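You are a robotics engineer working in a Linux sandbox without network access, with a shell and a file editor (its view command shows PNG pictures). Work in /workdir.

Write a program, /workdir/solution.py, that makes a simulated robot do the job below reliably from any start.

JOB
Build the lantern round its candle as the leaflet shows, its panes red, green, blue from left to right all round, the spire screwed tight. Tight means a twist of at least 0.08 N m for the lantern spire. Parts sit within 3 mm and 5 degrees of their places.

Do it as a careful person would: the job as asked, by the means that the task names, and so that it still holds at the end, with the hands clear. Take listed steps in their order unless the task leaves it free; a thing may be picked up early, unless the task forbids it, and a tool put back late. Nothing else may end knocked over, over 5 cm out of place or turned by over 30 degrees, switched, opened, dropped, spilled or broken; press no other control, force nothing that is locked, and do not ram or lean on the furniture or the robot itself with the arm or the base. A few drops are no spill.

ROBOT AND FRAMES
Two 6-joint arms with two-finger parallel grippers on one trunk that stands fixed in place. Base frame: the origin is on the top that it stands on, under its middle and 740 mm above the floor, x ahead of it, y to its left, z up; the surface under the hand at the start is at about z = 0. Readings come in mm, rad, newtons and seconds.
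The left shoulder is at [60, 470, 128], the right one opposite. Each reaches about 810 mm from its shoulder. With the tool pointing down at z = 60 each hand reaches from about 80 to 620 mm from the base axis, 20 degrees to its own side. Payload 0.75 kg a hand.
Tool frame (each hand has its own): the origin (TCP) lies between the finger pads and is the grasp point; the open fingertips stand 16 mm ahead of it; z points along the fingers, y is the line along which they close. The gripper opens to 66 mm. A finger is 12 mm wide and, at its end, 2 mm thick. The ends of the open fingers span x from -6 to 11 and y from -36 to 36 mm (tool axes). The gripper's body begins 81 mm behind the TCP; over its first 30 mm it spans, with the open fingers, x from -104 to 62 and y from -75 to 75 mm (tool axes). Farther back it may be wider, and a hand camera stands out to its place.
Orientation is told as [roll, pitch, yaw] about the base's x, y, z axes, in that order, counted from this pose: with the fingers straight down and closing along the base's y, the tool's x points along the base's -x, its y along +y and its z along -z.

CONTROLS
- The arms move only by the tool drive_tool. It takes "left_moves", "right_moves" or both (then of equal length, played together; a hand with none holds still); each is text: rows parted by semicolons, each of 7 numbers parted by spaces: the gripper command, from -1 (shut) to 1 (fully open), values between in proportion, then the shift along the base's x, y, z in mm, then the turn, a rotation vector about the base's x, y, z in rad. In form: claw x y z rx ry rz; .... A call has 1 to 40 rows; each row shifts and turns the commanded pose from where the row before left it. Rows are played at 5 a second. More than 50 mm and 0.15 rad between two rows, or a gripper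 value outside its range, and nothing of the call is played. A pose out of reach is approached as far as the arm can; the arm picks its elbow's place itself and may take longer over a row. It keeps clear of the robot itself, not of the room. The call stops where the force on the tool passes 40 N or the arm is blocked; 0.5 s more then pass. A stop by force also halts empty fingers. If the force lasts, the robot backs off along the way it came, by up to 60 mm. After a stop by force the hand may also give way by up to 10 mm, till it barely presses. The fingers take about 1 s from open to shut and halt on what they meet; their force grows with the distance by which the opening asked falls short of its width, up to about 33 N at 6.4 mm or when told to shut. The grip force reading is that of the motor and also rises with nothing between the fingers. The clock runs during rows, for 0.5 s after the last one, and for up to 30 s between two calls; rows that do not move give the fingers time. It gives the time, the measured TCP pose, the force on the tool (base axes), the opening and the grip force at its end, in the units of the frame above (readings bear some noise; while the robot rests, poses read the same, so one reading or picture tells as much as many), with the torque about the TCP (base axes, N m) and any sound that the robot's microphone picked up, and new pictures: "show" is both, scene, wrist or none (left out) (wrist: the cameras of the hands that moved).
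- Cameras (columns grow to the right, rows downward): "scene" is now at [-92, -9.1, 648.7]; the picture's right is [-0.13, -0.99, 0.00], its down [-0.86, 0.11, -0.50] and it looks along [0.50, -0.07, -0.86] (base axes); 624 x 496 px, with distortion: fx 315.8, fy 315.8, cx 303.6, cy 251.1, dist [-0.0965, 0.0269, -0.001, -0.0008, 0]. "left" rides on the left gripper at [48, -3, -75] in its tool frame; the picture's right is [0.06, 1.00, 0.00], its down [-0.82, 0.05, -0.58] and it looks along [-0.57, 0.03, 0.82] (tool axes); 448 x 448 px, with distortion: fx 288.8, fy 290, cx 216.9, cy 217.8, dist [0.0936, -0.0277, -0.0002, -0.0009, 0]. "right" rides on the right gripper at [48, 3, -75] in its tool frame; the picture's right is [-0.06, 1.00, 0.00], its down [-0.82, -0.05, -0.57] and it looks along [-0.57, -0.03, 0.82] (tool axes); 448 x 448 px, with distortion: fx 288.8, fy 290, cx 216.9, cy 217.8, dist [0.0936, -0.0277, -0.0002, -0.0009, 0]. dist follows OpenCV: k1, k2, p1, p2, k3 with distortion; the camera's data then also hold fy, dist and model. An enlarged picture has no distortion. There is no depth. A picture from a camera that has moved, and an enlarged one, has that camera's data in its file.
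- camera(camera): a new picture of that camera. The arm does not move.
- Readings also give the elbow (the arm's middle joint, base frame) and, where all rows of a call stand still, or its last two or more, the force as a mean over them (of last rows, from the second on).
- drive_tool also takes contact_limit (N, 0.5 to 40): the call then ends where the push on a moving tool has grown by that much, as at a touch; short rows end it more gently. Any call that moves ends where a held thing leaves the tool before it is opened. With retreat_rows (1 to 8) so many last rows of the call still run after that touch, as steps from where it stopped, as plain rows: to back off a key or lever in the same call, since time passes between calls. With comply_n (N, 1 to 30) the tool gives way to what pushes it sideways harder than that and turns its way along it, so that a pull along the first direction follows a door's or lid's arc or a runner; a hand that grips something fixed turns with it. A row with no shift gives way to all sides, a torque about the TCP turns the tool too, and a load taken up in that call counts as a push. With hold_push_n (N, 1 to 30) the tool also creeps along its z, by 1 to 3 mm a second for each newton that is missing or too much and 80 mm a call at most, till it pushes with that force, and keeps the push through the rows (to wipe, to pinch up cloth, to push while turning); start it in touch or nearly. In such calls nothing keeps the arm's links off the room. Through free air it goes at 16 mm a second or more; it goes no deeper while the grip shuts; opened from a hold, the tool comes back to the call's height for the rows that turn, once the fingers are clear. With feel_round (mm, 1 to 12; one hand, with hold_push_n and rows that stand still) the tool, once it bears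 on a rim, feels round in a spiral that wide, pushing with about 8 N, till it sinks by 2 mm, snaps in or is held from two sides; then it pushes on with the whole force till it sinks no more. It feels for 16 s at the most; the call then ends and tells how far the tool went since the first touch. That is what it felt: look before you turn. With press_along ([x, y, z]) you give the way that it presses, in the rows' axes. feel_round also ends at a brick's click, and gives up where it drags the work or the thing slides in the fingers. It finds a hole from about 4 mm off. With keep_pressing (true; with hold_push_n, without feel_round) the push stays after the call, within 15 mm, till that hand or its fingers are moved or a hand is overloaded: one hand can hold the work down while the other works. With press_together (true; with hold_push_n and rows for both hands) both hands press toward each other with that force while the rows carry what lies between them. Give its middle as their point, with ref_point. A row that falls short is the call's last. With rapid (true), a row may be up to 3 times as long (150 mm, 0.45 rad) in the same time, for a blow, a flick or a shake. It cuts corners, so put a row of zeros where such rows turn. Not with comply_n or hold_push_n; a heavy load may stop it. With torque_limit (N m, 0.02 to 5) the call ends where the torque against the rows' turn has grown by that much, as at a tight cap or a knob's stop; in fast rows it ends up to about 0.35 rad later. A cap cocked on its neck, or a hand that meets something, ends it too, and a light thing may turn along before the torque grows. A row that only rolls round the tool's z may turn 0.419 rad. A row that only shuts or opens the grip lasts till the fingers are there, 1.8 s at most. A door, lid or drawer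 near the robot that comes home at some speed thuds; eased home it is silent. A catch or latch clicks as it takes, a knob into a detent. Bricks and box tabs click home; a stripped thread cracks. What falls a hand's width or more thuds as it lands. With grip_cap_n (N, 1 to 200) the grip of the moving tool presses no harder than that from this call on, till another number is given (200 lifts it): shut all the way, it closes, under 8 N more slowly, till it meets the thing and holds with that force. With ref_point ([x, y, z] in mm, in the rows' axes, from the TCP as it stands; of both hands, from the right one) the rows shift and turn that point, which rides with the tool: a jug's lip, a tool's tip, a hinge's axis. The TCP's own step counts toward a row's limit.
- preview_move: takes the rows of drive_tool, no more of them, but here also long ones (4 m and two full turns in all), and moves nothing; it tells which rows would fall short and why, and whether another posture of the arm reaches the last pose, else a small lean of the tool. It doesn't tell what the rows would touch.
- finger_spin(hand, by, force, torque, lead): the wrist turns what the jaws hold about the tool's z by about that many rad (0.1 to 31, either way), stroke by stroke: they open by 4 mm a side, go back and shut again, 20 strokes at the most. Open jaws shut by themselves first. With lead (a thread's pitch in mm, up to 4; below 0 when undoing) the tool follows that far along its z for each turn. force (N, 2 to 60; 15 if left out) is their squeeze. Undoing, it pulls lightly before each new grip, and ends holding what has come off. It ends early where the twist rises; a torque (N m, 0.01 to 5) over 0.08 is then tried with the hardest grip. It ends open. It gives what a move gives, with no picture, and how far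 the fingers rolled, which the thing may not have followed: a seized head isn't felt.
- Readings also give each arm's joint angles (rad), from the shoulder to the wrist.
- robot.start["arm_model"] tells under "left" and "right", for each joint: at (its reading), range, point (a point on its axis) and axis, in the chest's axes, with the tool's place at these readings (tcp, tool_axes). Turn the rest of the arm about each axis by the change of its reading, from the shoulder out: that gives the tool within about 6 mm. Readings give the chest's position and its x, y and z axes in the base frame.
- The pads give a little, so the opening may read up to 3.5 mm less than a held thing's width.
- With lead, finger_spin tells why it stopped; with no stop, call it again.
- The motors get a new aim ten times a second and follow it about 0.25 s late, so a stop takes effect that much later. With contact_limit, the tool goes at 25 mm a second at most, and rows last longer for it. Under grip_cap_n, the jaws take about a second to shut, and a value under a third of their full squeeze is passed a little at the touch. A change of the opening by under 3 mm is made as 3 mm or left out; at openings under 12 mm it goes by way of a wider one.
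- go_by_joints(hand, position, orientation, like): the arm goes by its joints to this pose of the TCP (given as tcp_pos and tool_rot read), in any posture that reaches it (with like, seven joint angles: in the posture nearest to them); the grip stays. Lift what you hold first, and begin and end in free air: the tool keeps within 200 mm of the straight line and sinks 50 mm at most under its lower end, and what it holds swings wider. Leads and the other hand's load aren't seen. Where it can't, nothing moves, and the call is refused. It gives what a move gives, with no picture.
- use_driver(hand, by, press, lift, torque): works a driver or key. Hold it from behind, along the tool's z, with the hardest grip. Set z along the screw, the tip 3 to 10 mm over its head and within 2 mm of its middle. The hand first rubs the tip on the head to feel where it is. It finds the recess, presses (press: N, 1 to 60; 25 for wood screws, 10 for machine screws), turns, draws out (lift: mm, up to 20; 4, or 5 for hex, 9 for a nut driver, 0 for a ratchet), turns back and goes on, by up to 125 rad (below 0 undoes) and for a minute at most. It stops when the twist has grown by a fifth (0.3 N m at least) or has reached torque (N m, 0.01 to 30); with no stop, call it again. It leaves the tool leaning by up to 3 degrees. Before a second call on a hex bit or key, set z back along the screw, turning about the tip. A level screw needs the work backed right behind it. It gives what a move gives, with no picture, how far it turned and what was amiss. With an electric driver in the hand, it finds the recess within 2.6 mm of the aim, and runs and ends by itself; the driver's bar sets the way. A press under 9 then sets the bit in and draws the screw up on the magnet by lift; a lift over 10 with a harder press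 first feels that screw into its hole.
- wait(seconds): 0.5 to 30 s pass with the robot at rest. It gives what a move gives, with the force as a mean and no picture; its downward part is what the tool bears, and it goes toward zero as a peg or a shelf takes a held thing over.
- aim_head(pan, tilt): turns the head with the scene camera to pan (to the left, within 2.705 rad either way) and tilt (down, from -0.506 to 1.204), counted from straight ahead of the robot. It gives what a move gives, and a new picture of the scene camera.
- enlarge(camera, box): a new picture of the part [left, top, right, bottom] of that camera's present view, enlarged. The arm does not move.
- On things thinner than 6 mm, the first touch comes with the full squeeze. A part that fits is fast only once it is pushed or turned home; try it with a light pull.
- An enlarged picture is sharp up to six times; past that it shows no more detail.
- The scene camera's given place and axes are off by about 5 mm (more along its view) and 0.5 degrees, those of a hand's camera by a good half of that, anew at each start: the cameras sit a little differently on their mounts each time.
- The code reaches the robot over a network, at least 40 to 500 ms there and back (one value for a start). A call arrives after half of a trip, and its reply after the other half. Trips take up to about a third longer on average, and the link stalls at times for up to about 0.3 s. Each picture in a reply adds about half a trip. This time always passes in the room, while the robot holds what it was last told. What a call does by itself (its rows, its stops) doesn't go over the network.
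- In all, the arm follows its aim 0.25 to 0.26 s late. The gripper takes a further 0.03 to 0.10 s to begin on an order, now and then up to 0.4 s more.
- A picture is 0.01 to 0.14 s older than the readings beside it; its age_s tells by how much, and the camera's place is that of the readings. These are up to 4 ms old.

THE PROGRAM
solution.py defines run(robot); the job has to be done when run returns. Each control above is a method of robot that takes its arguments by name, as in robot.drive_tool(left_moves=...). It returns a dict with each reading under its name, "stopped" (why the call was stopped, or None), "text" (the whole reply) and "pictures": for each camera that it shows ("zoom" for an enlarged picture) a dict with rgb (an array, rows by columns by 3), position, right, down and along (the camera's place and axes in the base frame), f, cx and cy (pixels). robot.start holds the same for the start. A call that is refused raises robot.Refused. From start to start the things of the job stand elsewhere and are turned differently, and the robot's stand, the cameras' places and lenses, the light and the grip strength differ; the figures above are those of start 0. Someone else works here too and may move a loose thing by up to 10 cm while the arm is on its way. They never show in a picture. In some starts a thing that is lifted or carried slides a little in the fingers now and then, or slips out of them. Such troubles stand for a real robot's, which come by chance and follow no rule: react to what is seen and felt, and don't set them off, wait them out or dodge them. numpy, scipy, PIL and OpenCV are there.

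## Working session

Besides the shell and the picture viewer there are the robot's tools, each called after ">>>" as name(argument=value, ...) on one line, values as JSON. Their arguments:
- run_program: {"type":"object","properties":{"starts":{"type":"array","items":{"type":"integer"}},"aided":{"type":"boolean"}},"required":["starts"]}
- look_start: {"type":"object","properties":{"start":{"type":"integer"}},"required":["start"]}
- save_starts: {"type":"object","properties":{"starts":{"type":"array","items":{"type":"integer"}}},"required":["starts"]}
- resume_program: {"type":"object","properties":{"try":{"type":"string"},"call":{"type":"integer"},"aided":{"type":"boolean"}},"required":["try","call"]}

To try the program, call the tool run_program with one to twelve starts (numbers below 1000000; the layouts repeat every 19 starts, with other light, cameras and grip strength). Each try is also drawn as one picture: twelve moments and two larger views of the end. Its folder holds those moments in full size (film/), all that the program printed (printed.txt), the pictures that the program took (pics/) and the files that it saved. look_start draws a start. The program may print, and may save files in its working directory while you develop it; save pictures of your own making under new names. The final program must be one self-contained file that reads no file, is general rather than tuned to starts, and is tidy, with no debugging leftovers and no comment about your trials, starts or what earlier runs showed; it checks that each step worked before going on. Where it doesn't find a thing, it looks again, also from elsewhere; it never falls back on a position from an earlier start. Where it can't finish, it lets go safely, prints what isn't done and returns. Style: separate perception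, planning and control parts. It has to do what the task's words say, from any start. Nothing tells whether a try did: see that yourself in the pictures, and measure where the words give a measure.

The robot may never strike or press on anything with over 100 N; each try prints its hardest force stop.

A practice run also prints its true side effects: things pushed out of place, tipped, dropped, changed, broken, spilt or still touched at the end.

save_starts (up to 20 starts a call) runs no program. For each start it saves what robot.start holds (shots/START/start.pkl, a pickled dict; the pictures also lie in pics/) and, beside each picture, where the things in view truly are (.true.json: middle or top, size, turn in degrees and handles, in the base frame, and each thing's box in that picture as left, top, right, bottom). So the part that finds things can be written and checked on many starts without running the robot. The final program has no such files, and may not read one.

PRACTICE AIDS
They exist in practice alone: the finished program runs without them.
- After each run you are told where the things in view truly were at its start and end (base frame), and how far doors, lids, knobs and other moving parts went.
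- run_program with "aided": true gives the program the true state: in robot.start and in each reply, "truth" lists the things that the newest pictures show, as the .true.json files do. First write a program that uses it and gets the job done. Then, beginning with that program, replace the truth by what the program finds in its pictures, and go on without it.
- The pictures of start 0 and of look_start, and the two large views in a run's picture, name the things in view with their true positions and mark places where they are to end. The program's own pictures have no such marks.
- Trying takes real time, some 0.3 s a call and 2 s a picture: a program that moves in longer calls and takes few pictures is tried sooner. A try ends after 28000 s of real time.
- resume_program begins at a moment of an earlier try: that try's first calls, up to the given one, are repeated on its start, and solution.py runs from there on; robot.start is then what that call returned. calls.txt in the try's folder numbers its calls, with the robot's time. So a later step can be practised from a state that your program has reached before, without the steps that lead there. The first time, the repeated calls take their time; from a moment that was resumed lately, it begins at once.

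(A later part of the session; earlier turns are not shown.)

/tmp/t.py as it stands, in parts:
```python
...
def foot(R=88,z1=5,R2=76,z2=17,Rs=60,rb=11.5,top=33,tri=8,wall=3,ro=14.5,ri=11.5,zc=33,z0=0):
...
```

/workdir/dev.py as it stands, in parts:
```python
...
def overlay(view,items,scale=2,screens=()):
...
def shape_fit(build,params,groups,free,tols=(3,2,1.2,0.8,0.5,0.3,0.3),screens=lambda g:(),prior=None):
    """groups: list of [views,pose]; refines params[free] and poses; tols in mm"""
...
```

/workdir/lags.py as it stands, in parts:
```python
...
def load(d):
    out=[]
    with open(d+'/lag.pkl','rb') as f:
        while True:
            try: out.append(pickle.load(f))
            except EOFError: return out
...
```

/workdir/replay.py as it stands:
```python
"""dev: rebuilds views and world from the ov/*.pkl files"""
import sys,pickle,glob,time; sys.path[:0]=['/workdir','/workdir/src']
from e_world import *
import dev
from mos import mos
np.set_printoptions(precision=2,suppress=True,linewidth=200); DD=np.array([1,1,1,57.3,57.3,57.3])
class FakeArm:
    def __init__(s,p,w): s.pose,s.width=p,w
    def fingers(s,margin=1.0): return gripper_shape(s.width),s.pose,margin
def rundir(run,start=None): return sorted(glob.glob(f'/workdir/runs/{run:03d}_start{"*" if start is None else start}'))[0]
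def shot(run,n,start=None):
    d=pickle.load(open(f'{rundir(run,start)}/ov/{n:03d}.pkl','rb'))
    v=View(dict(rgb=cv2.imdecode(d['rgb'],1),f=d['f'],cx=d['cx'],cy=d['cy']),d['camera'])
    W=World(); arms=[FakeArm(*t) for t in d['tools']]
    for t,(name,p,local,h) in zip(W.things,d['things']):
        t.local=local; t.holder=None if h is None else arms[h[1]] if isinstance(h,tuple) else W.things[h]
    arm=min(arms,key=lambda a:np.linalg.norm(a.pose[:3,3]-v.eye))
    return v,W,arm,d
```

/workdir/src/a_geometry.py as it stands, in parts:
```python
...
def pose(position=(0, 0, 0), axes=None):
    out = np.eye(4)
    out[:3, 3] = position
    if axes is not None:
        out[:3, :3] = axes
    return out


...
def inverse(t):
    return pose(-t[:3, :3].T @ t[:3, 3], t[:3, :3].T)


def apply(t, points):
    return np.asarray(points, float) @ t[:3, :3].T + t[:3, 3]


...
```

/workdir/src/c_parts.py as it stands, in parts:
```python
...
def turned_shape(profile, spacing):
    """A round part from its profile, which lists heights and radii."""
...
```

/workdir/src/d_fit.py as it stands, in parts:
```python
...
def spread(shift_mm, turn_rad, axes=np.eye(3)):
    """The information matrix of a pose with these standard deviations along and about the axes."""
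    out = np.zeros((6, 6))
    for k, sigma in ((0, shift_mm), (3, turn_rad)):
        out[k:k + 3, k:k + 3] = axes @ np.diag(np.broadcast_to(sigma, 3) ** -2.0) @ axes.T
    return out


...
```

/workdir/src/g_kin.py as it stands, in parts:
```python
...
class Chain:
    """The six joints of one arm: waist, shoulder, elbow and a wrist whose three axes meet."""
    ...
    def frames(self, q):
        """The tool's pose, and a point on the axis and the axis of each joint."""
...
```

View /workdir/view/a.png

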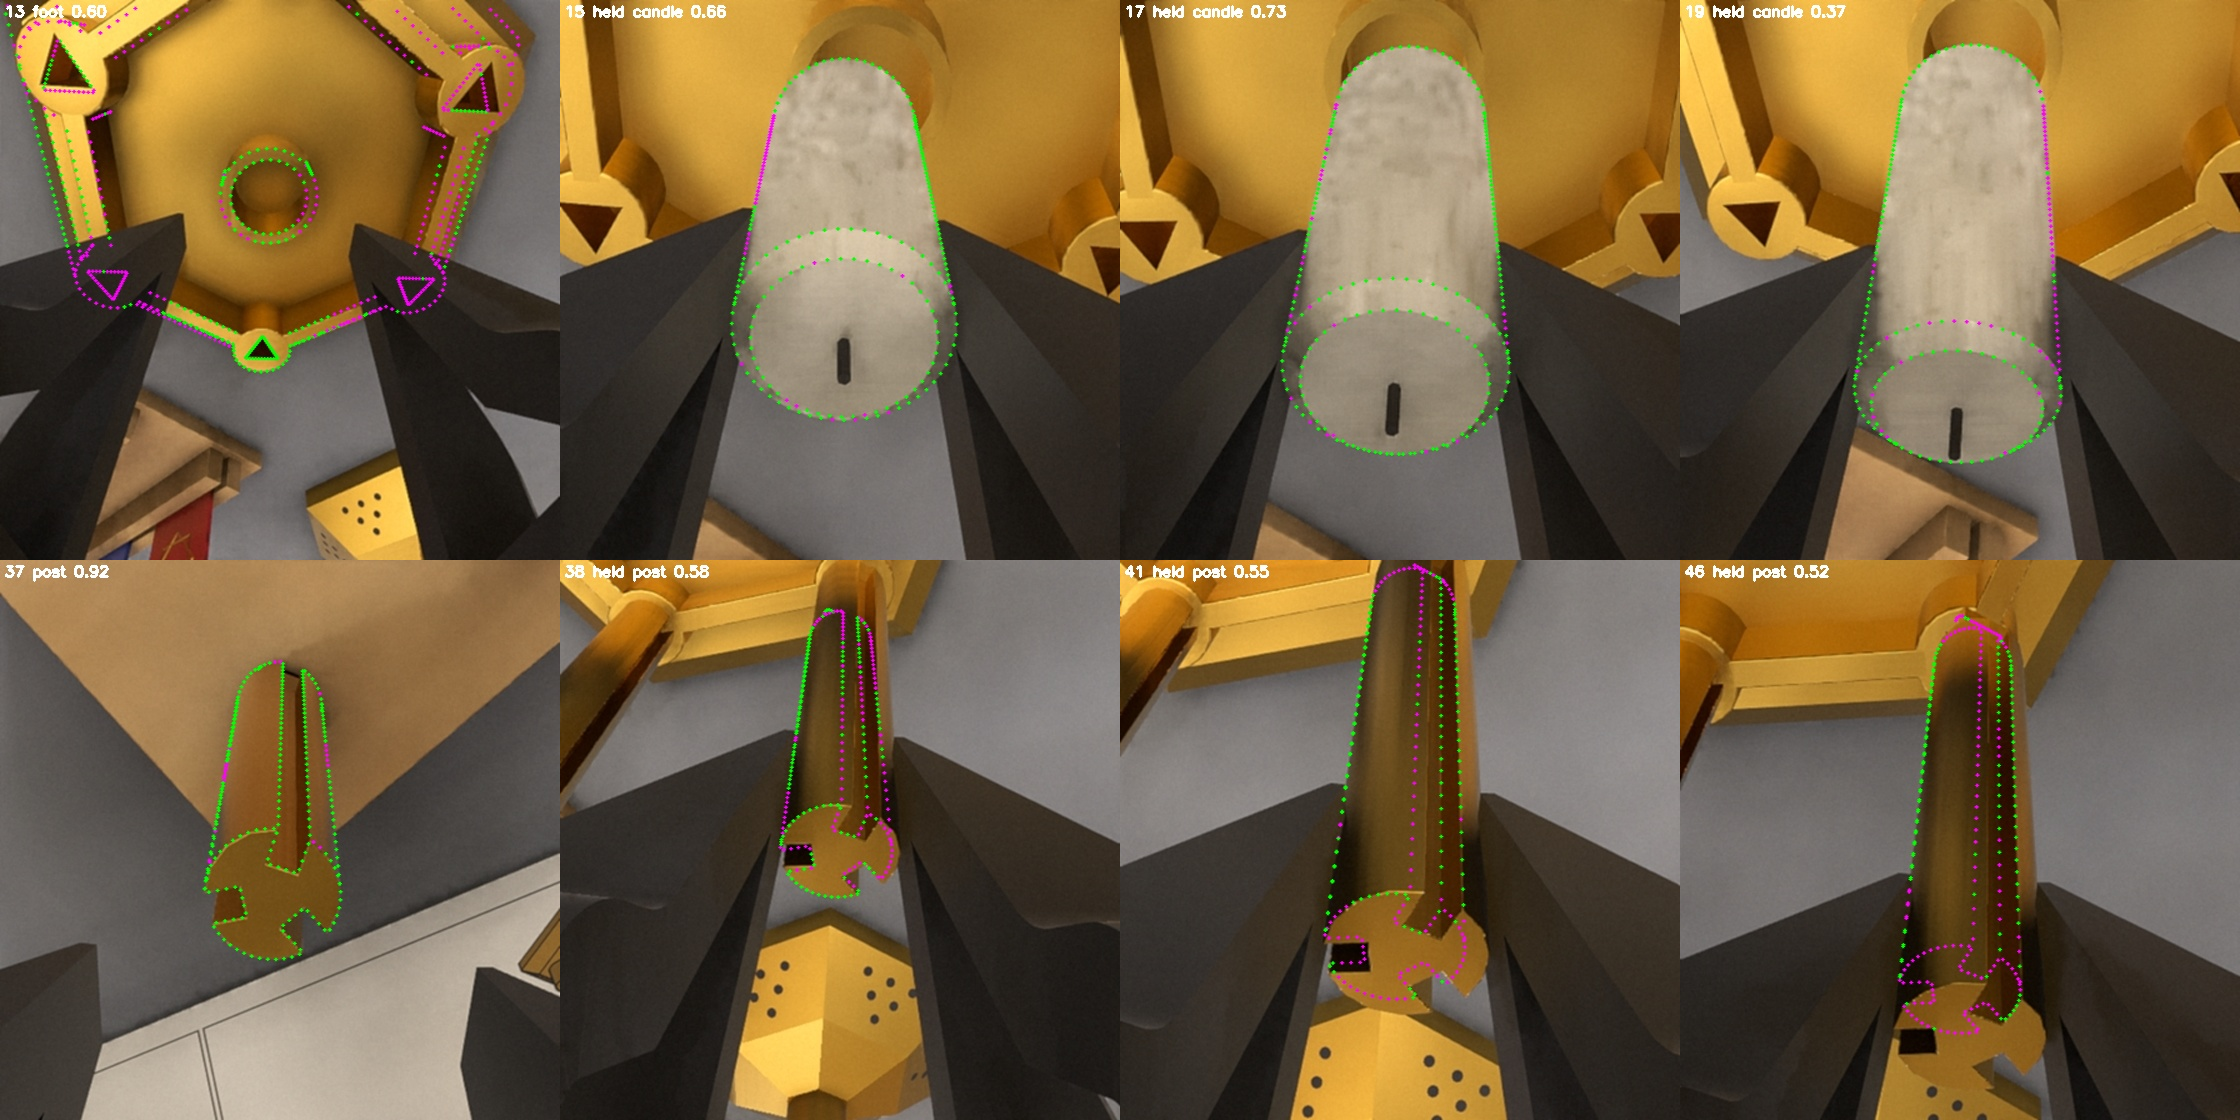

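```bash
cd /workdir && grep -v "over \[" runs/031_start24/log.txt | cut -c1-150 | awk 'NR<62 || /==|TROUBLE|STOP|held|lower [0-9]|seated/' | sed -n '1,75p'; echo ......; tail -75 runs/031_start24/log.txt | cut -c1-170
```

```text
   0.0 c0 == find the parts
  12.2 c6 [1] search leaflet 0 0.78 [0.82 0.5  0.11 0.47] sup 0.78 n 185 
  12.2 c6 found leaflet [464.53 241.99 152.11] 1.66
  12.2 c7 [2] search pane rack 0 0.78 [0.39 0.4  0.77 0.25 0.76] sup 0.78 n 2080 
  12.2 c7 found pane rack [ 173.84 -215.18   19.6 ] 1.58
  12.2 c8 [3] search foot 0 0.93 [0.86 0.43 0.51 0.33] sup 0.93 n 981 
  12.2 c8 found foot [269.87  46.64  20.45] 0.22
  12.2 c9 [4] search post rack 0 0.98 [0.87 0.3  0.54 0.6  0.01] sup 0.98 n 1865 
  12.2 c9 found post rack [330.4  298.89  15.01] 0.17
  12.2 c10 [5] search roof 0 0.90 [0.84 0.03] sup 0.90 n 578 
  12.2 c10 found roof [ 476.78 -220.23   45.64] 0.15
  12.2 c11 [6] search spire 0 0.90 [0.78 0.75] sup 0.90 n 321 
  12.2 c11 found spire [136.49 252.03  14.13] 89.93
  12.2 c12 [7] search candle 0 0.94 [0.55 0.86 0.53 0.44 0.51] sup 0.94 n 217 
  12.2 c12 found candle [400.61  -7.21  32.25] 0.63
  12.2 c13 pane shares [[0.34 0.37 0.32 0.85 0.81 0.74]
 [0.   0.   0.   0.   0.   0.  ]]
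  12.2 c13 CHECKPOINT 0 call 13
  12.2 c13 == bring the foot within reach of both hands
  12.2 c13 site [255.   -30.     3.95] foot [269.87  46.64  20.45]
  40.8 c16 [8] calibration sup 0.95 n 858 
  45.9 c19 [9] calibration sup 0.88 n 823 
  52.9 c21 [10] calibration sup 0.94 n 874 
  61.7 c23 [11] calibration sup 0.98 n 916 
  61.7 c23 calibrated left [-5.04 -3.45 -3.57 18.69 20.61 12.02] misfit 0.70
  67.2 c25 [12] foot sup 0.88 n 472 [ 0.34 -0.21 -0.71 -0.02 -0.02  0.13]
  70.2 c26 at foot [ 0.72 -0.02 -1.22 -0.22 -0.19  0.36] tilt 0.53
  71.5 c27 width 30.60
  75.7 c28 dragged [ 6.35  5.21 -6.09  1.18 -0.08  0.46] [-1.  13.8  0.4] 30.20
  78.5 c31 [13] foot sup 0.94 n 427 [ -0.04   0.1    3.52  -0.14  -0.09 -19.96]
  78.5 c31 CHECKPOINT 1 call 31
  78.5 c31 == set the candle in its cup
  90.1 c35 [14] calibration sup 0.92 n 846 
  95.4 c38 [15] calibration sup 0.88 n 807 
 102.5 c40 [16] calibration sup 0.91 n 825 
 111.2 c42 [17] calibration sup 0.98 n 889 
 111.2 c42 calibrated right [  7.29  -5.43  -0.56 -48.18  34.88  24.33] misfit 1.53
 118.0 c44 [18] candle sup 0.45 n 102 [-2.46 -0.13 -0.94  0.15 -0.57 -0.43]
 118.0 c44 TROUBLE the candle is not where it was
 124.5 c47 [19] search candle 0 0.90 [0.55 0.91 0.51 0.46 0.37] sup 0.90 n 207 
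 124.5 c47 found candle [400.17  -7.17  32.85] 0.74
 132.9 c49 [20] candle sup 0.36 n 82 [-2.79 -0.65 -0.58 -0.12 -0.26  0.15]
 132.9 c49 TROUBLE the candle is not where it was
 139.4 c52 [21] search candle 0 0.90 [0.56 0.9  0.55 0.43 0.52] sup 0.90 n 207 
 139.4 c52 found candle [400.03  -7.16  33.01] 0.75
 147.9 c54 [22] candle sup 0.01 n 3 [-0.69  1.48 -0.17 -0.02 -0.04  0.89]
 147.9 c54 TROUBLE the candle is not where it was
 154.4 c57 [23] search candle 0 0.90 [0.54 0.89 0.54 0.36 0.42] sup 0.90 n 207 
 154.4 c57 found candle [400.05  -7.16  32.99] 0.75
 162.6 c59 [24] candle sup 0.61 n 138 [-2.57 -1.98 -0.27  0.36 -0.49  3.15]
 165.6 c60 at candle [-0.71 -1.23 -1.51 -0.13 -0.02  0.14] tilt 11.90
 167.0 c61 width 20.50
 171.4 c64 [25] held candle sup 0.81 n 133 [ 1.36  3.62  3.93  0.34 -0.7   0.75]
 171.4 c65 [26] foot sup 0.93 n 402 [0.21 0.86 0.6  0.01 0.04 0.04]
 177.1 c67   lower 10 [-0.13  2.75 15.3 ] [1.9 4.4 6.8]
 180.3 c70 [27] held candle sup 0.81 n 133 [-1.05 -2.31  0.06 -3.59  1.63 -0.21]
 180.3 c71 [28] foot sup 0.93 n 401 [-0.4  -0.58 -0.69 -0.11  0.04 -0.04]
 185.7 c73   lower 10 [ 1.14  1.97 12.88] [3.2 6.1 2.5]
 185.7 c74 [29] held candle sup 0.94 n 123 [-0.38 -0.86  0.24 -0.5   0.28 -0.35]
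 185.7 c74   seen [ 0.57  1.23 13.11]
 188.1 c75   lower -1.00 [0.58 1.35 1.32] [1.8 3.4 2.8]
 191.2 c78   seated [-0.08  0.87  0.5 ]
 191.2 c78 == set post 1 in its socket
 211.3 c86 [32] held post sup 0.92 n 261 [-1.37  1.44 -0.92  0.18  0.58 -1.15]
 216.7 c89   lower 9.00 [-0.59 -0.29  6.47] [-0.6 -1.2  2.7]
 216.7 c90 [34] held post sup 0.91 n 239 [ 0.63 -0.48 -0.01 -0.33 -0.46 -0.33]
 222.5 c94   seated [ 0.28  0.68 -0.32]
 222.5 c94 == set post 2 in its socket
 242.1 c101 [37] held post sup 0.96 n 243 [-0.71  0.94  1.09  0.08  0.27 -0.15]
 250.2 c106   lower 9.00 [-0.4   0.36  6.29] [ 0.9 -2.3  2.9]
 250.2 c107 [39] held post sup 0.96 n 225 [-0.17  0.51  0.01  0.38  0.1  -0.07]
 256.0 c111   seated [-0.17  1.37 -0.93]
 256.0 c111 == set post 3 in its socket
 271.8 c118 [42] held post sup 0.91 n 204 [ 0.71 -0.14 -0.08  0.45 -0.25  0.13]
 279.2 c123   lower 9.00 [-0.54  0.5   6.16] [ 1.2 -1.   2.2]
......
 513.9 c249 [84] held pane sup 0.96 n 191 [-1.09  0.06 -0.39  0.    0.42  0.12]
 513.9 c249   seen [-1.78  0.44 86.76]
 518.2 c250   lower -1.00 [-1.54  1.45 -0.18] [ 1.9  4.1 11.3]
 521.5 c253 [85] pane sup 0.86 n 48 [ 0.82  0.18 -1.48  0.04  0.07 -0.04]
 521.5 c253   seated [ 0.82  0.18 -1.48]
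 521.5 c253 CHECKPOINT 13 call 253
 521.5 c253 == slide in pane 6 (blue)
 525.8 c255 [86] pane rack sup 0.92 n 547 [ 0.37 -0.58  0.99 -0.3  -0.18 -0.26]
 529.4 c256 at pane [-0.03  0.    0.47 -0.17 -0.05  0.33] tilt 0.43
 530.8 c257 width 1.80
 537.8 c260 [87] held pane sup 0.98 n 216 [ 1.33  1.28  1.01 -0.1   0.14 -0.05]
 537.8 c261 [88] foot sup 0.81 n 910 [-1.    0.34  0.87  0.42  0.22 -0.15]
 541.1 c262   over [ -0.41  -0.91 101.22]
 543.0 c263   lower 89.00 [ 0.25 -0.34 87.81] [6.5 9.8 2.4]
 543.0 c264 [89] held pane sup 0.97 n 193 [ 0.46  0.44 -0.1   0.39 -0.41 -0.03]
 543.0 c264   seen [-0.4  -0.34 87.72]
 547.3 c265   lower -1.00 [-1.81 -0.43  0.47] [3.6 5.1 4.1]
 550.5 c268 [90] pane sup 1.00 n 56 [ 0.69  1.    0.32  0.04 -0.04  0.16]
 550.5 c268   seated [0.69 1.   0.32]
 550.5 c268 CHECKPOINT 14 call 268
 550.5 c268 == put the roof on
 555.1 c270 [91] roof sup 0.82 n 422 [-3.64 -2.82 -1.92  0.09  0.29 -0.26]
 558.2 c271 at roof [-1.08 -0.44 -2.17 -0.14  0.49 -0.08] tilt 0.74
 559.6 c272 width 24.80
 567.1 c275 [92] held roof sup 0.74 n 268 [ 0.45 -2.5   2.28 -0.03 -0.1   0.02]
 570.0 c276   over [-0.06 -0.23 12.22]
 571.8 c277   lower 2 [-0.08 -0.7   0.93] [ 5.7 10.   3.3]
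 571.8 c278 [93] held roof sup 0.73 n 264 [-0.    0.11  0.01  0.21  0.02 -0.04]
 571.8 c278   seen [-0.19 -0.68  0.94]
 574.1 c279   lower -1.00 [-0.26 -0.24  0.22] [4.2 7.6 9.6]
 577.2 c282 [94] roof sup 0.77 n 354 [ 0.67  0.16 -0.09  0.01 -0.03  0.47]
 577.2 c282   seated [ 0.67  0.16 -0.09]
 577.2 c282 CHECKPOINT 15 call 282
 577.2 c282 == screw the spire tight
 582.3 c283 spots [array([125.,  60.])]
 589.7 c285 [95] spire sup 0.88 n 243 [-0.34 -0.14  2.49 -0.16  0.2  -0.21]
 593.4 c286 at spire [ 2.38 -0.6  -0.64 -0.38 -0.37 -0.06] tilt 42.14
 594.5 c287 width 26.60
 603.7 c290 [96] held spire sup 0.82 n 200 [ 0.95  0.8  -2.54  0.31 -0.24  0.2 ]
 606.4 c291   down [ 0.7  -1.35  2.81 -0.17  0.07 -0.21] [1.5 1.4 9.4]
 609.7 c294 [97] spire sup 0.77 n 217 [ 3.17  2.31  2.55 -0.26 -0.1   1.65]
 622.5 c297 [98] spire sup 0.76 n 218 [ 1.07 -0.24  1.37  0.09  0.02 -2.37]
 625.8 c298 at spire [-2.24 -1.36 -3.8  -0.18 -0.03 -0.08] tilt 0.37
 627.1 c299 width 26.60
 633.4 c302 [99] held spire sup 0.83 n 184 [ -2.1    2.21   4.93   0.5    0.92 -10.94]
 633.4 c303 [100] roof sup 0.81 n 341 [ 0.77 -0.64 -0.03 -0.33 -0.22 -1.34]
 637.4 c304   over [ 0.02 -1.66 13.79]
 638.7 c305   over [ 0.45 -1.22 11.51]
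 640.0 c306   over [ 0.52 -0.97 10.38]
 641.8 c307   lower 2.50 [ 0.79 -1.03 10.06] [3.7 6.2 5.1]
 645.2 c310 [101] held spire sup 0.83 n 184 [-0.14  0.14 -0.07  0.2  -0.02 -2.74]
 645.2 c311 [102] roof sup 0.77 n 308 [-0.13  0.02 -0.51 -0.08 -0.02  0.04]
 648.7 c312   over [ 0.48 -1.36 15.89]
 650.0 c313   over [-0.93 -0.7  14.51]
 651.3 c314   over [ 0.59 -0.84 11.1 ]
 653.0 c315   lower 2.50 [ 0.59 -0.98 10.59] [4.4 9.7 8.3]
 656.5 c318 [103] held spire sup 0.84 n 188 [-0.01  0.    0.01  0.22  0.34 -6.27]
 656.5 c319 [104] roof sup 0.77 n 312 [-0.04  0.43 -1.92 -0.12  0.13 -0.05]
 660.1 c320   over [ 0.35 -0.54 16.15]
 662.1 c321   lower 2.50 [ 0.44 -0.6   7.86] [ 4.3 10.3  6. ]
 665.5 c324 [105] held spire sup 0.79 n 169 [-0.18  0.03 -0.23 -0.31  0.25 -2.5 ]
 665.5 c325 [106] roof sup 0.24 n 75 [-12.01   4.09  -0.58   1.62   1.4    2.71]
 665.5 c325 TROUBLE the roof is not where it was
 673.6 c328 [107] search roof 0 0.19 [0.38] sup 0.19 n 108 
 678.4 c331 [108] search roof 0 0.17 [0.39] sup 0.17 n 93 
 678.4 c331 TROUBLE the roof is not where it was
 681.0 c333 [109] search roof 0 0.19 [0.36] sup 0.19 n 106 
 685.7 c336 [110] search roof 0 0.17 [0.38] sup 0.17 n 95 
 685.7 c336 TROUBLE the roof is not where it was
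 688.3 c338 [111] search roof 0 0.19 [0.33] sup 0.19 n 104 
 693.1 c341 [112] search roof 0 0.14 [0.39] sup 0.14 n 80 
 693.1 c341 TROUBLE the roof is not where it was
 695.7 c343 [113] search roof 0 0.08 [0.34] sup 0.08 n 50 
 700.4 c346 [114] search roof 0 0.15 [0.39] sup 0.15 n 84 
 700.4 c346 TROUBLE the roof is not where it was
```

```bash
cd /workdir && cat > mos.py <<'E'
import cv2,numpy as np,sys
def mos(g,n=3,scale=1):
    H=max(x.shape[0] for x in g);W=max(x.shape[1] for x in g)
    g=[cv2.copyMakeBorder(x,0,H-x.shape[0],0,W-x.shape[1],cv2.BORDER_CONSTANT) for x in g]
    while len(g)%n: g.append(np.zeros_like(g[0]))
    m=np.vstack([np.hstack(g[i:i+n]) for i in range(0,len(g),n)])
    if scale==1 and m.shape[1]>1500: scale=1500/m.shape[1]
    return m if scale==1 else cv2.resize(m,None,fx=scale,fy=scale,interpolation=cv2.INTER_AREA)
if __name__=='__main__':
    n=int(sys.argv[1]); cv2.imwrite('/workdir/view/a.png',mos([cv2.imread(f) for f in sys.argv[2:]],n))
E
cat > ov.py <<'E'
"""ov.py run start n n n ... : mosaic of overlays"""
import sys,glob,cv2
from mos import mos
d=glob.glob(f'/workdir/runs/{int(sys.argv[1]):03d}_start{sys.argv[2]}')[0]
g=[cv2.imread(f'{d}/ov/{int(n):03d}.jpg') for n in sys.argv[3:]]
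cv2.imwrite('/workdir/view/a.png',mos(g,min(len(g),4 if len(g)>6 or len(g)==4 else 3)))
E
ls runs/031_start24/ov | tail -2
```

```text
114.jpg
114.pkl
```

```bash
cd /workdir && python3 ov.py 31 24 18 22 24 29 99 103 105 106
```

```text
(no output)
```

View /workdir/view/a.png

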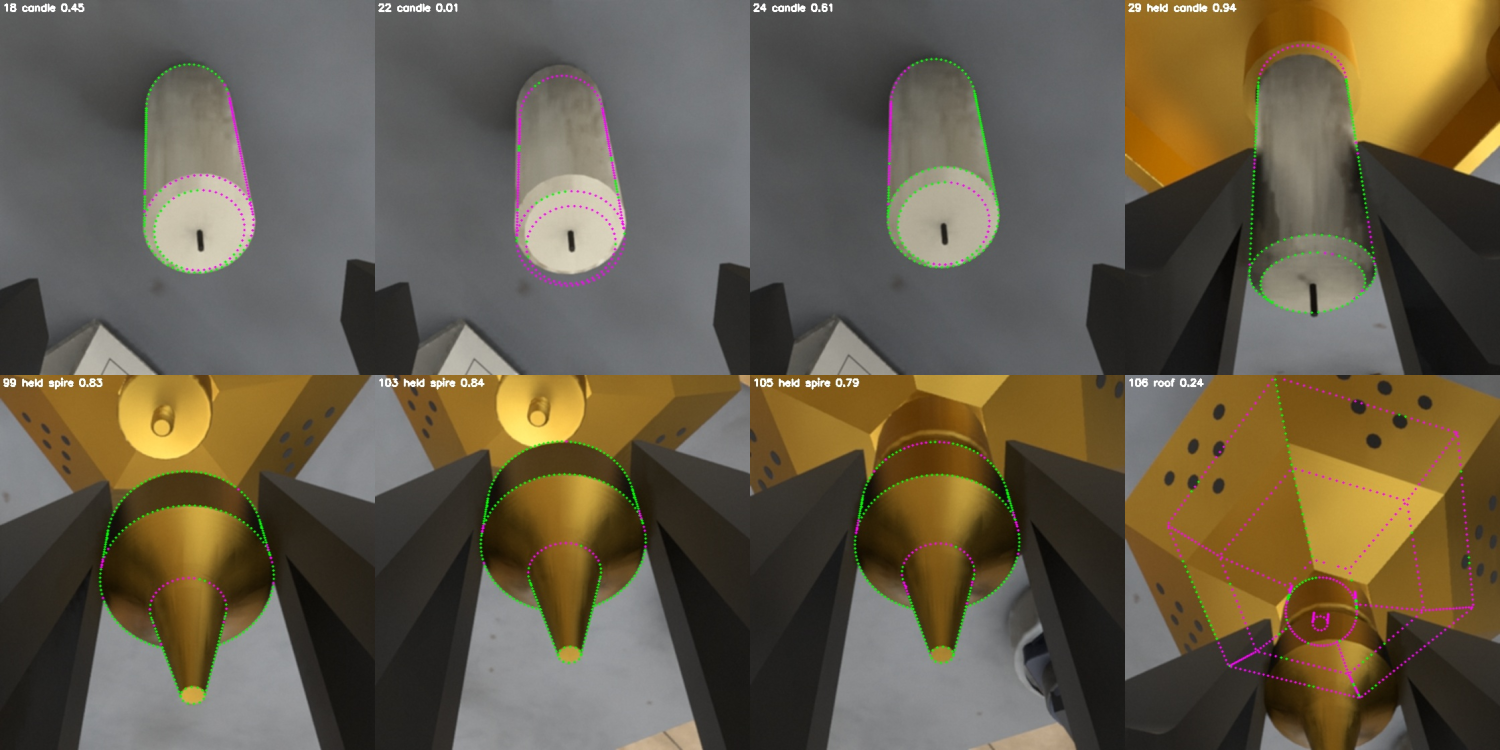

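```bash
cd /workdir && cat lags.py; cat > t15.py <<'E'
import pickle,sys,numpy as np
np.set_printoptions(precision=1,suppress=True,linewidth=220)
def rd(f):
    o=[];f=open(f,'rb')
    while True:
        try:o.append(pickle.load(f))
        except EOFError:return o
if __name__=='__main__':
  for r in rd(sys.argv[1]):
    if int(sys.argv[2])<=r['call']<=int(sys.argv[3]):
        p=r['path']; f=lambda v:' '.join('%6.1f'%(x*1000) for x in v)
        print('c%d %d rows%3d plan'%(r['call'],r['free'],len(p)),f(np.clip(p[-1]-p[0],-.999,.999)),'| err',f(r['q']-p[-1]),'| q-aim',f(r['q']-r['aims'][-1]))
E
python3 t15.py runs/031_start22/lag.pkl 36 104
```

```text
import pickle,sys,glob,numpy as np
np.set_printoptions(precision=1,suppress=True,linewidth=200)
def load(d):
    out=[]
    with open(d+'/lag.pkl','rb') as f:
        while True:
            try: out.append(pickle.load(f))
            except EOFError: return out
if __name__=='__main__':
  for r in load(glob.glob(f'/workdir/runs/{sys.argv[1]}*')[0])[:int(sys.argv[2])]:
    p=r['path']; lag=(r['aims'][-1]-r['q'])*1000
    back=[]
    for j in range(6):
        d=np.diff(p[:,j])*r['sense'][j]; k=len(d)
        while k>0 and d[k-1]>-1e-4: k-=1
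        back.append((p[-1,j]-p[k,j])*1000)
    print(r['call'],r['side'][0],'F' if r['free'] else 'c',len(p),r['load'],'jz',r['jz'][1:3].round(),'run',np.array(back).round(),'lag',lag,'err',(r['q']-p[-1])*1000)
c36 1 rows  3 plan   -0.0  -31.7  -27.0    0.4   58.6   -0.7 | err  -11.5   -1.7   -4.7    1.9    3.0  -10.1 | q-aim  -10.9   11.6   12.3    2.4    0.3   -9.4
c37 1 rows 23 plan  999.0  976.4 -999.0   10.8  269.0   22.7 | err    4.0   13.3   -6.1    3.9    8.0    8.3 | q-aim    2.0    3.3   10.3    0.9    5.8    5.1
c40 1 rows  7 plan   -0.5   66.2  -63.5  -12.2   60.0  -92.3 | err   -0.2    7.5    4.1   -0.9    0.5    3.0 | q-aim    0.3   -1.0   19.7    3.1   -1.7    7.6
c41 1 rows  3 plan    0.2   -5.3    2.3    0.9   -9.1   -3.0 | err    0.2    3.5    2.1   -1.7    4.7    1.6 | q-aim    0.8   44.2    1.1   -1.2   10.5    6.8
c42 1 rows  3 plan   -0.3   -1.9    2.1    1.7  -10.5   -1.5 | err   -0.1    0.1   11.2   -1.7   -1.1    1.0 | q-aim    0.4   16.6   10.2   -1.2    4.8    2.0
c43 0 rows  4 plan    0.0    8.2    8.8    1.7  -27.3   -0.9 | err    0.3   -6.3   -6.6   -4.3    6.0    1.7 | q-aim    0.8  -14.1   -7.6   -3.8   11.8    2.7
c44 0 rows  4 plan   -0.0  -10.7  -29.4    0.1   40.1   -0.4 | err   -0.7    1.3   -1.4    2.8    2.1   -1.2 | q-aim   -0.2   42.1   14.6    3.3    0.0   -0.2
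c45 1 rows  4 plan    0.6  -39.3   -1.9    1.6    6.1   -0.2 | err   -1.0    1.8    0.3   -0.2    4.4    1.0 | q-aim   -0.5   42.5    7.8    0.3    2.2    2.0
c48 1 rows  7 plan    5.5  -42.8  156.1  -10.8 -196.1  -62.9 | err   -0.1    0.9   -0.4   -0.1    6.0   -2.3 | q-aim   -2.1   41.7   -1.4    3.9   11.8    2.9
c49 1 rows  3 plan    0.1    1.9    6.3    0.1  -14.6    2.4 | err    0.4   -1.1    2.5   -2.5    0.3    7.7 | q-aim    0.9   15.5    1.4   -2.0    7.0    4.5
c50 0 rows  6 plan   -0.5   12.9   19.9    2.3  -34.4   -7.2 | err   -1.9   -7.0   -8.5   -2.7    3.0   -6.7 | q-aim   -1.4  -14.8   -9.6   -5.7    9.7   -1.8
c51 0 rows  4 plan   -0.0  -12.1  -25.1    0.3   37.2   -0.8 | err   -0.1   -2.4    2.1    2.0    0.7    0.1 | q-aim    0.4   38.7   18.1    2.5   -1.4    1.0
c52 1 rows  4 plan    2.2  -36.5   -4.7    0.7   13.3    6.5 | err    1.1   -1.1   -1.0   -1.1    4.2    5.2 | q-aim   -0.9   40.0   15.1   -0.6    2.1    2.0
c54 1 rows  2 plan   -1.1    1.1    1.0    1.1   -4.2   -5.2 | err    1.9   -4.9   -1.7   -1.3    3.7    0.9 | q-aim    2.5   11.7    5.8   -0.8   10.4    5.8
c56 1 rows  2 plan   -1.9    4.9    1.7    1.3   -3.7   -0.9 | err    1.4    7.9   -4.2    0.6    2.3    2.1 | q-aim    1.9    0.1    3.3    1.1    9.0    2.9
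c59 1 rows  9 plan   36.6  -33.9  135.6 -110.4 -166.5  275.7 | err    0.8   -3.4    1.8   -2.9    3.7    1.9 | q-aim   -1.2   37.3    0.7    1.1   10.4   -1.2
c60 1 rows  3 plan   -0.9    6.6    3.8    2.3  -12.4   -0.7 | err    1.3    6.4    2.4    5.1    1.5    1.3 | q-aim    1.9   -1.4    1.5    2.1    8.6    2.3
c61 1 rows  3 plan   -1.3   -4.2    1.3   -5.6   -7.3   -0.5 | err    1.1    2.3   -0.8    1.5    2.7    0.0 | q-aim    1.7   42.7    6.8    4.6   10.0    1.1
c62 0 rows  5 plan   -1.2    8.9   18.3   -3.8  -31.2    4.1 | err   -2.4   -4.5   -9.6   -1.2    6.3   -4.2 | q-aim   -1.8  -12.3  -10.5    1.8   13.6   -7.0
c63 0 rows  4 plan   -0.0  -14.8  -25.2    3.1   39.7   -6.0 | err    0.9   -2.4   -1.6   -0.7    3.0   -1.2 | q-aim    1.5   38.1   14.4   -3.7    1.4    3.6
c64 1 rows  4 plan    1.7  -38.8    2.3    2.9    5.3    3.6 | err   -1.6    2.0   -3.8   -1.1   10.9    4.4 | q-aim   -0.9   42.4   -4.7   -4.1    9.3    1.6
c67 1 rows  7 plan   27.5   -4.7  106.9  -89.9 -146.3   79.9 | err   -3.2    6.3    0.4    5.4   -1.0   -3.3 | q-aim   -5.1   -1.5   -0.4    8.4    6.2   -6.0
c68 0 rows  6 plan    3.0   12.0   25.0  -12.9  -41.7   15.3 | err    1.0    6.7   -6.3   -4.2    3.4    4.6 | q-aim   -1.4   -1.0   -7.0    0.2   10.6    1.3
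c70 0 rows  5 plan   -1.2   10.0   21.8   -4.3  -35.7   -1.2 | err    0.5    2.6   -8.7    1.0    8.9  -10.4 | q-aim    0.9   -5.1   -9.5    5.3   16.0   -9.7
c72 1 rows  5 plan   15.3  -83.1  -19.1   11.2   93.6  -16.0 | err    1.3   -1.7   -4.8    0.8    5.5    1.5 | q-aim   -1.1   37.9   11.2   -2.2    3.9    6.3
c74 1 rows 13 plan -698.9 -384.8  243.9   57.2  337.3  435.1 | err   -2.7   -0.4   -1.6    5.2    1.9   -3.3 | q-aim    0.4   27.4   -2.3    2.2    0.9   -6.7
c76 1 rows 10 plan  -34.5  116.6  133.1  -21.3 -250.8    6.1 | err   -0.9   -1.2   -2.5   -0.3    5.9   -2.1 | q-aim    1.8   -6.7   -3.4    4.1   13.0   -5.9
c78 1 rows  5 plan   -0.0  -36.3  -57.2    8.8   92.0  -18.9 | err   -1.1   -1.2   -3.8    2.4    3.0   -3.7 | q-aim   -1.0   27.6   11.7    1.1    2.2    1.3
c79 1 rows 14 plan  633.2  579.3 -936.4   94.1  255.9 -645.4 | err    0.9   17.5   -7.5   -0.5    5.9    3.9 | q-aim   -1.3    8.7    7.6   -1.8    5.4    8.5
c82 1 rows  5 plan   -1.8    1.4   54.6   -1.1  -47.5   -5.9 | err    3.3   -1.6    1.7    0.5   -0.7    5.6 | q-aim    3.5   17.0    0.6    2.0    7.0   10.6
c83 1 rows  3 plan   -3.3    2.5    6.9   -0.7   -8.7   -4.9 | err   -0.0    6.7    6.9    0.6   -4.2    0.9 | q-aim    2.5   -0.6    5.9    2.1    3.4    5.9
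c84 1 rows  3 plan    0.0   -6.1   -1.3   -0.7   -2.0   -0.4 | err   -0.0    3.9    0.2   -0.4    3.6    2.4 | q-aim    0.2   48.5    6.9    1.1    7.4    3.0
c85 0 rows  4 plan   -0.1   -0.1   26.7   -0.2  -34.2    0.0 | err    0.6   -1.7    1.8    0.6   -0.7   -0.2 | q-aim    0.8   17.0    0.8    2.1    7.0    0.4
c87 0 rows  5 plan   -0.3   11.7   13.9   -1.9  -18.8   -1.1 | err    1.5   -0.7   -0.3   -2.0   -4.0    1.6 | q-aim    1.8   -7.9   -1.3   -0.5    3.6    2.3
c89 1 rows  6 plan    7.9  -64.6  -89.5    2.5  136.0   -4.0 | err    0.7    2.0   -8.3   -0.1    8.4   -1.2 | q-aim   -1.4   45.9    6.1   -1.5    8.4    3.8
c91 1 rows 19 plan -686.0 -678.9  897.6  -95.8  -24.7  999.0 | err   -3.1    1.9   -8.6   -0.5    0.7   -3.3 | q-aim   -0.6   26.9   -9.6    3.9    8.4   -7.1
c93 1 rows 10 plan  -35.6   76.9  191.0  -24.3 -259.6    8.7 | err   -0.5   -1.9   -0.4    3.7    0.3   -4.6 | q-aim    1.6   -6.0   -2.3    8.0    8.0   -8.8
c95 1 rows  5 plan   -0.0  -38.5  -58.4    7.8   95.0  -20.7 | err    0.4   -3.4    2.3   -0.4   -3.3   -0.4 | q-aim    0.4   21.7   15.9   -1.8   -2.4    4.6
c96 1 rows 25 plan  815.5  617.5 -962.6  142.4  112.8 -999.0 | err    1.5   13.9  -13.9    1.2    8.2   -2.6 | q-aim   -0.6    6.4   -0.1   -0.2    8.8    2.4
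c99 1 rows  6 plan    6.2   16.7   43.1  -19.0  -40.4   17.2 | err   -2.1    7.5    2.6    0.1   -1.1   -1.4 | q-aim   -4.2    1.4    0.7    5.0    6.6   -5.6
c100 1 rows  3 plan    2.1   -6.5    5.6   -0.3   -8.2    2.0 | err   -1.3    0.4    3.5   -1.7   -0.7   -0.6 | q-aim   -3.4   44.6    1.9    0.0    6.9   -5.0
c101 1 rows  2 plan    1.2    0.3    1.8    1.6   -5.5    1.0 | err   -0.1   -1.2    1.2   -3.7   -2.4    0.7 | q-aim   -0.1   18.2    7.3   -1.9    5.2    1.0
c102 0 rows  5 plan   -0.1    5.7   24.6    3.1  -27.9    1.3 | err    2.0    4.0    6.8   -1.6   -6.5    1.1 | q-aim    2.0   -1.4    5.2   -3.0    1.1    1.4
c104 0 rows  4 plan   -6.0   18.7  -14.9   12.0   13.2   -0.0 | err   -0.2   -0.9    0.6    1.9   -2.0    2.1 | q-aim    1.8   -6.3   14.4    0.5   -1.4    2.4
```

```bash
cd /workdir && python3 - <<'E'
import json
d=json.load(open('shots/3/pics/000_scene.true.json')) if __import__('os').path.exists('shots/3/pics/000_scene.true.json') else None
import glob
print(glob.glob('shots/3/*'),glob.glob('shots/3/pics/*')[:9])
for t in (d if isinstance(d,list) else d.get('things',[]) if d else []):
    if 'candle' in t['name'] or 'spire' in t['name']: print(t)
E
cat > t16.py <<'E'
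from replay import *
def build(r,z0,r0,z1,r1,h): return turned_shape([(0,r0),(z0,r),(z1,r),(h,r1)],1.0)
G=[]
for st,ns in ((24,(18,20,24,25,27)),(22,(14,15,17,21,23))):
    for n in ns:
        v,W,arm,d=shot(31,n,st); G.append([[v],d['found']]); G[-1][0][0].scr=[arm.fingers()]
p=dev.shape_fit(build,dict(r=11,z0=1.5,r0=10,z1=58,r1=9,h=60),G,['r','z0','r0','z1','r1'],screens=lambda g:g[0][0].scr,tols=(2,1.2,0.8,0.5,0.3,0.3,0.3))
import cv2
cv2.imwrite('view/a.png',mos([dev.overlay(g[0][0],[(build(**p),g[1])],1.0,g[0][0].scr) for g in G[:4]+G[5:9]],4))
E
python3 t16.py
```

```text
['shots/3/start.pkl', 'shots/3/pics'] ['shots/3/pics/000_scene.png', 'shots/3/pics/000_left.json', 'shots/3/pics/000_left.png', 'shots/3/pics/000_scene.json', 'shots/3/pics/000_scene.true.json', 'shots/3/pics/000_right.true.json', 'shots/3/pics/000_right.png', 'shots/3/pics/000_left.true.json', 'shots/3/pics/000_right.json']
{'name': 'candle stub', 'centre': [207.0, 435.0, 30.0], 'size': [22.0, 22.0, 60.0], 'yaw': -115.0, 'tilt': 0, 'foot_top_z': [0.0, 60.0], 'box': [83, 199, 109, 222]}
{'name': 'lantern spire', 'centre': [49.0, 143.0, 14.0], 'size': [28.0, 28.0, 42.0], 'yaw': -161.0, 'tilt': 90, 'foot_top_z': [0.0, 28.0], 'box': [223, 291, 241, 315]}
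rms px 0.20 support 0.94 {'r': '11.37+-0.01', 'z0': '0.09+-0.06', 'r0': '11.34+-0.01', 'z1': '57.91+-0.02', 'r1': '9.28+-0.01'}
```

```bash
cd /workdir && cat >> t16.py <<'E'
for prof in ([(0,11.37),(57.9,11.37),(60,9.28)],[(0,11),(56,11),(58.05,8.98)]):
    S=turned_shape(prof,1.0)
    for st,ns in ((24,(18,20,24,25,30)),(22,(14,15,26))):
        for n in ns:
            v,W,arm,d=shot(31,n,st); f=fit([v],S,d['found'],spread(30,0.02),2,[arm.fingers()]); f=fit([v],S,f.pose,spread(30,0.02),1,[arm.fingers()])
            print(prof[0][1],st,n,d['tag'],'%.2f'%f.support,'z %.1f'%f.pose[2,3],'foot z %.1f'%W.foot.pose[2,3],'in tool',(inverse(arm.pose)@f.pose)[:3,3])
E
python3 t16.py
```

```text
rms px 0.20 support 0.94 {'r': '11.37+-0.01', 'z0': '0.09+-0.06', 'r0': '11.34+-0.01', 'z1': '57.91+-0.02', 'r1': '9.28+-0.01'}
11.37 24 18 candle 0.90 z -0.2 foot z 3.5 in tool [ 11.84   2.19 112.55]
11.37 24 20 candle 0.91 z 0.3 foot z 3.5 in tool [  9.83   1.74 112.68]
11.37 24 24 candle 0.90 z 0.0 foot z 3.5 in tool [ 13.89   1.89 113.5 ]
11.37 24 25 held candle 0.97 z 69.0 foot z 3.5 in tool [ 6.19 -0.2  49.77]
11.37 24 30 candle 0.69 z 17.0 foot z 3.4 in tool [ 9.73  0.74 94.05]
11.37 22 14 candle 0.96 z -1.0 foot z 0.9 in tool [  0.    -2.32 117.88]
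11.37 22 15 held candle 0.93 z 57.5 foot z 0.9 in tool [ 4.09  0.04 55.27]
11.37 22 26 candle 0.74 z 17.3 foot z 4.1 in tool [19.06  1.4  92.92]
11 24 18 candle 0.90 z 5.6 foot z 3.5 in tool [ 13.    2.1 106.4]
11 24 20 candle 0.91 z 6.1 foot z 3.5 in tool [ 11.05   1.66 106.54]
11 24 24 candle 0.90 z 5.9 foot z 3.5 in tool [ 14.98   1.81 107.33]
11 24 25 held candle 0.94 z 72.6 foot z 3.5 in tool [ 7.53 -0.21 45.68]
11 24 30 candle 0.70 z 21.9 foot z 3.4 in tool [10.91  0.7  88.52]
11 22 14 candle 0.95 z 5.2 foot z 0.9 in tool [  1.61  -2.32 111.59]
11 22 15 held candle 0.94 z 61.7 foot z 0.9 in tool [ 5.55 -0.03 51.05]
11 22 26 candle 0.75 z 22.1 foot z 4.1 in tool [20.07  1.29 87.41]
```

View /workdir/view/a.png

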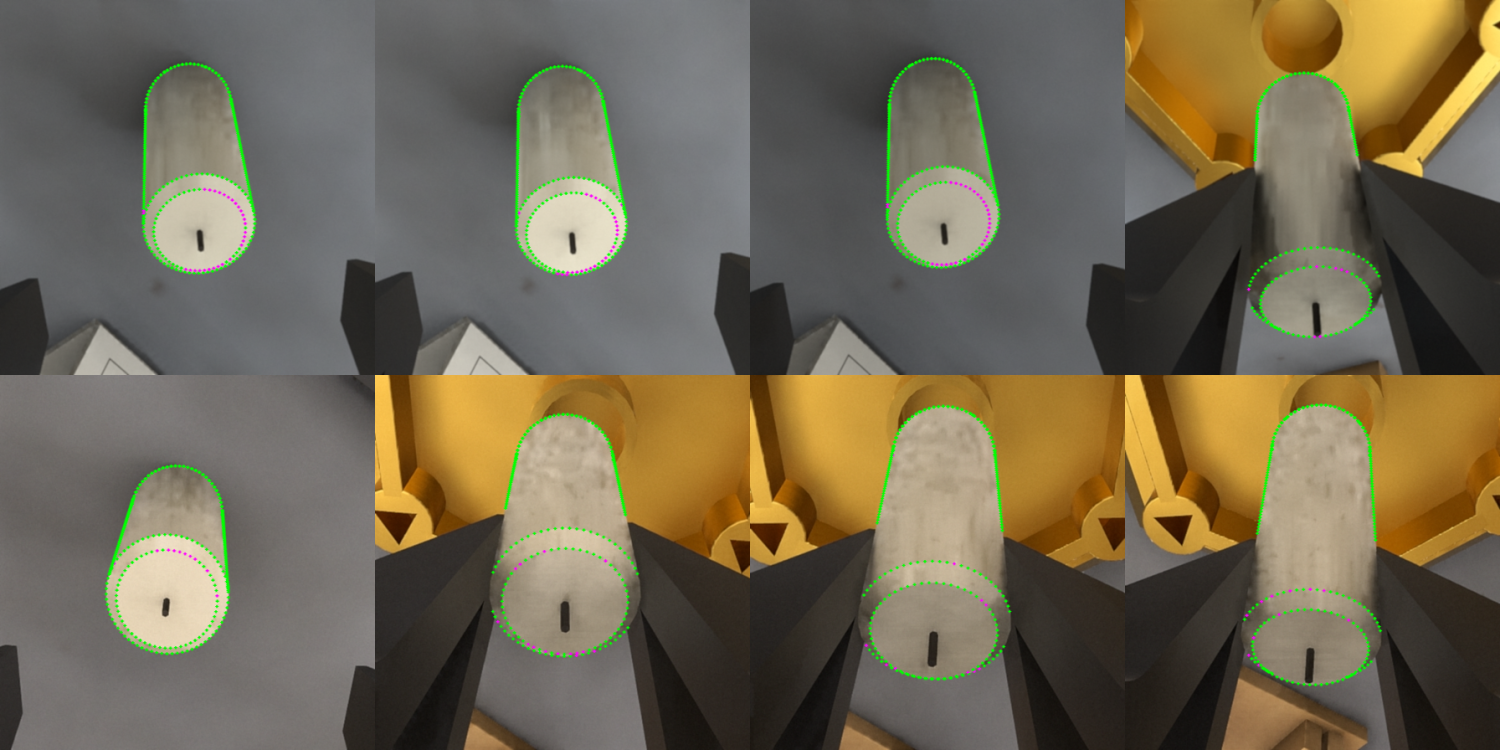

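```bash
cd /workdir && sed -i 's/^CANDLE_PROFILE = .*/CANDLE_PROFILE = [(0, 9), (2, 11), (58, 11), (60, 9)]/' src/c_parts.py && cat > t17.py <<'E'
import sys,glob,pickle; sys.path[:0]=['/workdir','/workdir/src']
from g_kin import *
from t15 import rd
np.set_printoptions(precision=1,suppress=True,linewidth=220)
start=pickle.load(open('shots/0/start.pkl','rb'))
C={s:Chain(start,s) for s in ('left','right')}
def feats(ch,q):
    tool,pts,ax=ch.frames(q)
    P=[pts[2],pts[4],apply(tool,(-10,0,-90))]
    G=np.array([np.cross(ax,p-pts)[:,2] for p in P]); G[0,2:]=0; G[1,3:]=0
    return G/400
def collect(files):
    R=[]
    for f in files:
        for r in rd(f):
            if not r['free']: continue
            p=r['path']; G=feats(C[r['side']],p[-1]); lag=(r['aims'][-1]-r['q'])*1000
            for j in range(6):
                s=r['sense'][j]
                if not s: continue
                d=np.diff(p[:,j])*s; k=len(d)
                while k>0 and d[k-1]>-1e-4: k-=1
                run=abs(p[-1,j]-p[k,j])*1000; moved=(r['q'][j]-p[k,j])*s*1000
                R.append(dict(f=f,side=r['side'],j=j,s=s,run=run,moved=moved,lag=lag[j],G=G[:,j],q=p[-1],last=d[-1]*1000,last3=d[-3:].sum()*1000,last6=d[-6:].sum()*1000,n=len(p),load=r['load'],err=(r['q'][j]-p[-1,j])*1000))
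    return R
if __name__=='__main__':
  files=sorted(glob.glob('runs/0*/lag.pkl')); print(files)
  R=collect(files)
  for f in ('runs/023_start0/lag.pkl','runs/031_start22/lag.pkl','runs/031_start24/lag.pkl'):
   for side in ('left','right'):
    for j in range(6):
        S=[r for r in R if r['f']==f and r['side']==side and r['j']==j and r['moved']>4 and r['last6']>4]
        if len(S)<15: continue
        g=np.array([r['G'] for r in S]); s=np.array([r['s'] for r in S]); y=np.array([r['lag'] for r in S]); v=np.array([min(r['last3'],150) for r in S])/100
        t=g[:,2] if j!=1 else 0.2*g[:,0]+0.3*g[:,1]+0.5*g[:,2]
        X=np.c_[np.ones(len(S)),s,t,s*np.abs(t),s*v]
        if j in (0,3,5): X=X[:,[0,1,4]]
        w=np.linalg.lstsq(X,y,rcond=None)[0]
        print(f[5:16],side,j,len(S),'w',w,'rms %.1f'%np.std(y-X@w),'now %.1f'%np.sqrt(np.mean([r['err']**2 for r in S])),'t',t.min().round(2),t.max().round(2))
E
python3 t17.py
```

```text
['runs/019_start0/lag.pkl', 'runs/020_start0/lag.pkl', 'runs/021_start0/lag.pkl', 'runs/022_start0/lag.pkl', 'runs/023_start0/lag.pkl', 'runs/024_start0/lag.pkl', 'runs/025_start0/lag.pkl', 'runs/026_start0/lag.pkl', 'runs/027_start0/lag.pkl', 'runs/028_start0/lag.pkl', 'runs/029_start0/lag.pkl', 'runs/030_start22/lag.pkl', 'runs/031_start22/lag.pkl', 'runs/031_start24/lag.pkl']
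023_start0/ right 0 18 w [-0.6  1.8  4.5] rms 1.5 now 2.6 t 0.0 0.0
023_start0/ right 1 30 w [ 3.2  6.3 26.2 12.4 -0.2] rms 3.1 now 4.2 t -1.14 -0.46
023_start0/ right 2 34 w [-20.5  14.5 -16.3 -12.7   5.5] rms 4.7 now 5.4 t -0.79 -0.57
023_start0/ right 4 32 w [ 2.7  1.9 31.1 -5.7  5. ] rms 3.4 now 4.3 t -0.06 0.06
023_start0/ right 5 18 w [1.3 1.3 2.2] rms 3.9 now 4.8 t -0.0 0.0
031_start22 left 0 27 w [0.4 1.3 0.4] rms 1.8 now 2.1 t -0.0 -0.0
031_start22 left 1 41 w [ 5.7 10.1 25.5 10.1 -1.7] rms 2.6 now 5.7 t -1.16 -0.25
031_start22 left 2 42 w [ -3.5  26.9   3.  -25.5  -1.8] rms 4.5 now 5.1 t -0.83 -0.63
031_start22 left 3 22 w [-1.3  1.8  6.5] rms 2.3 now 2.7 t -0.06 0.04
031_start22 left 4 47 w [ -4.6   3.4  26.5 -38.2   2.3] rms 3.7 now 4.7 t -0.1 0.03
031_start22 left 5 28 w [-0.3  3.2  0.2] rms 3.8 now 4.0 t -0.01 0.01
031_start24 left 0 31 w [-0.7  2.4  0.6] rms 2.5 now 2.7 t 0.0 0.0
031_start24 left 1 50 w [-1.3  2.3 19.9 15.   2.1] rms 2.8 now 3.2 t -1.22 -0.37
031_start24 left 2 49 w [-3.7  6.1 10.8 -4.2  8.4] rms 3.8 now 5.1 t -0.88 -0.35
031_start24 left 3 28 w [-0.4  0.9  3.1] rms 2.3 now 2.8 t -0.12 0.13
031_start24 left 4 49 w [ 4.2  2.1  7.2 -3.6  4.4] rms 3.7 now 4.4 t -0.13 0.16
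031_start24 left 5 34 w [-0.3  1.   1.7] rms 4.1 now 4.5 t -0.01 0.01
031_start24 right 0 35 w [ 0.7  2.5 -0.7] rms 2.2 now 2.5 t 0.0 0.0
031_start24 right 1 73 w [ 4.4  6.8 22.  11.6  1.2] rms 3.5 now 4.0 t -1.23 -0.38
031_start24 right 2 73 w [-10.7  16.1  -0.1 -14.5   7.2] rms 5.9 now 7.0 t -0.85 -0.61
031_start24 right 3 29 w [0.5 1.8 1.2] rms 2.8 now 3.6 t -0.09 0.11
031_start24 right 4 73 w [-0.9  0.2 32.6  9.   5.7] rms 4.7 now 5.6 t -0.12 0.04
031_start24 right 5 46 w [0.3 3.6 1.1] rms 3.8 now 4.2 t -0.01 0.01
```

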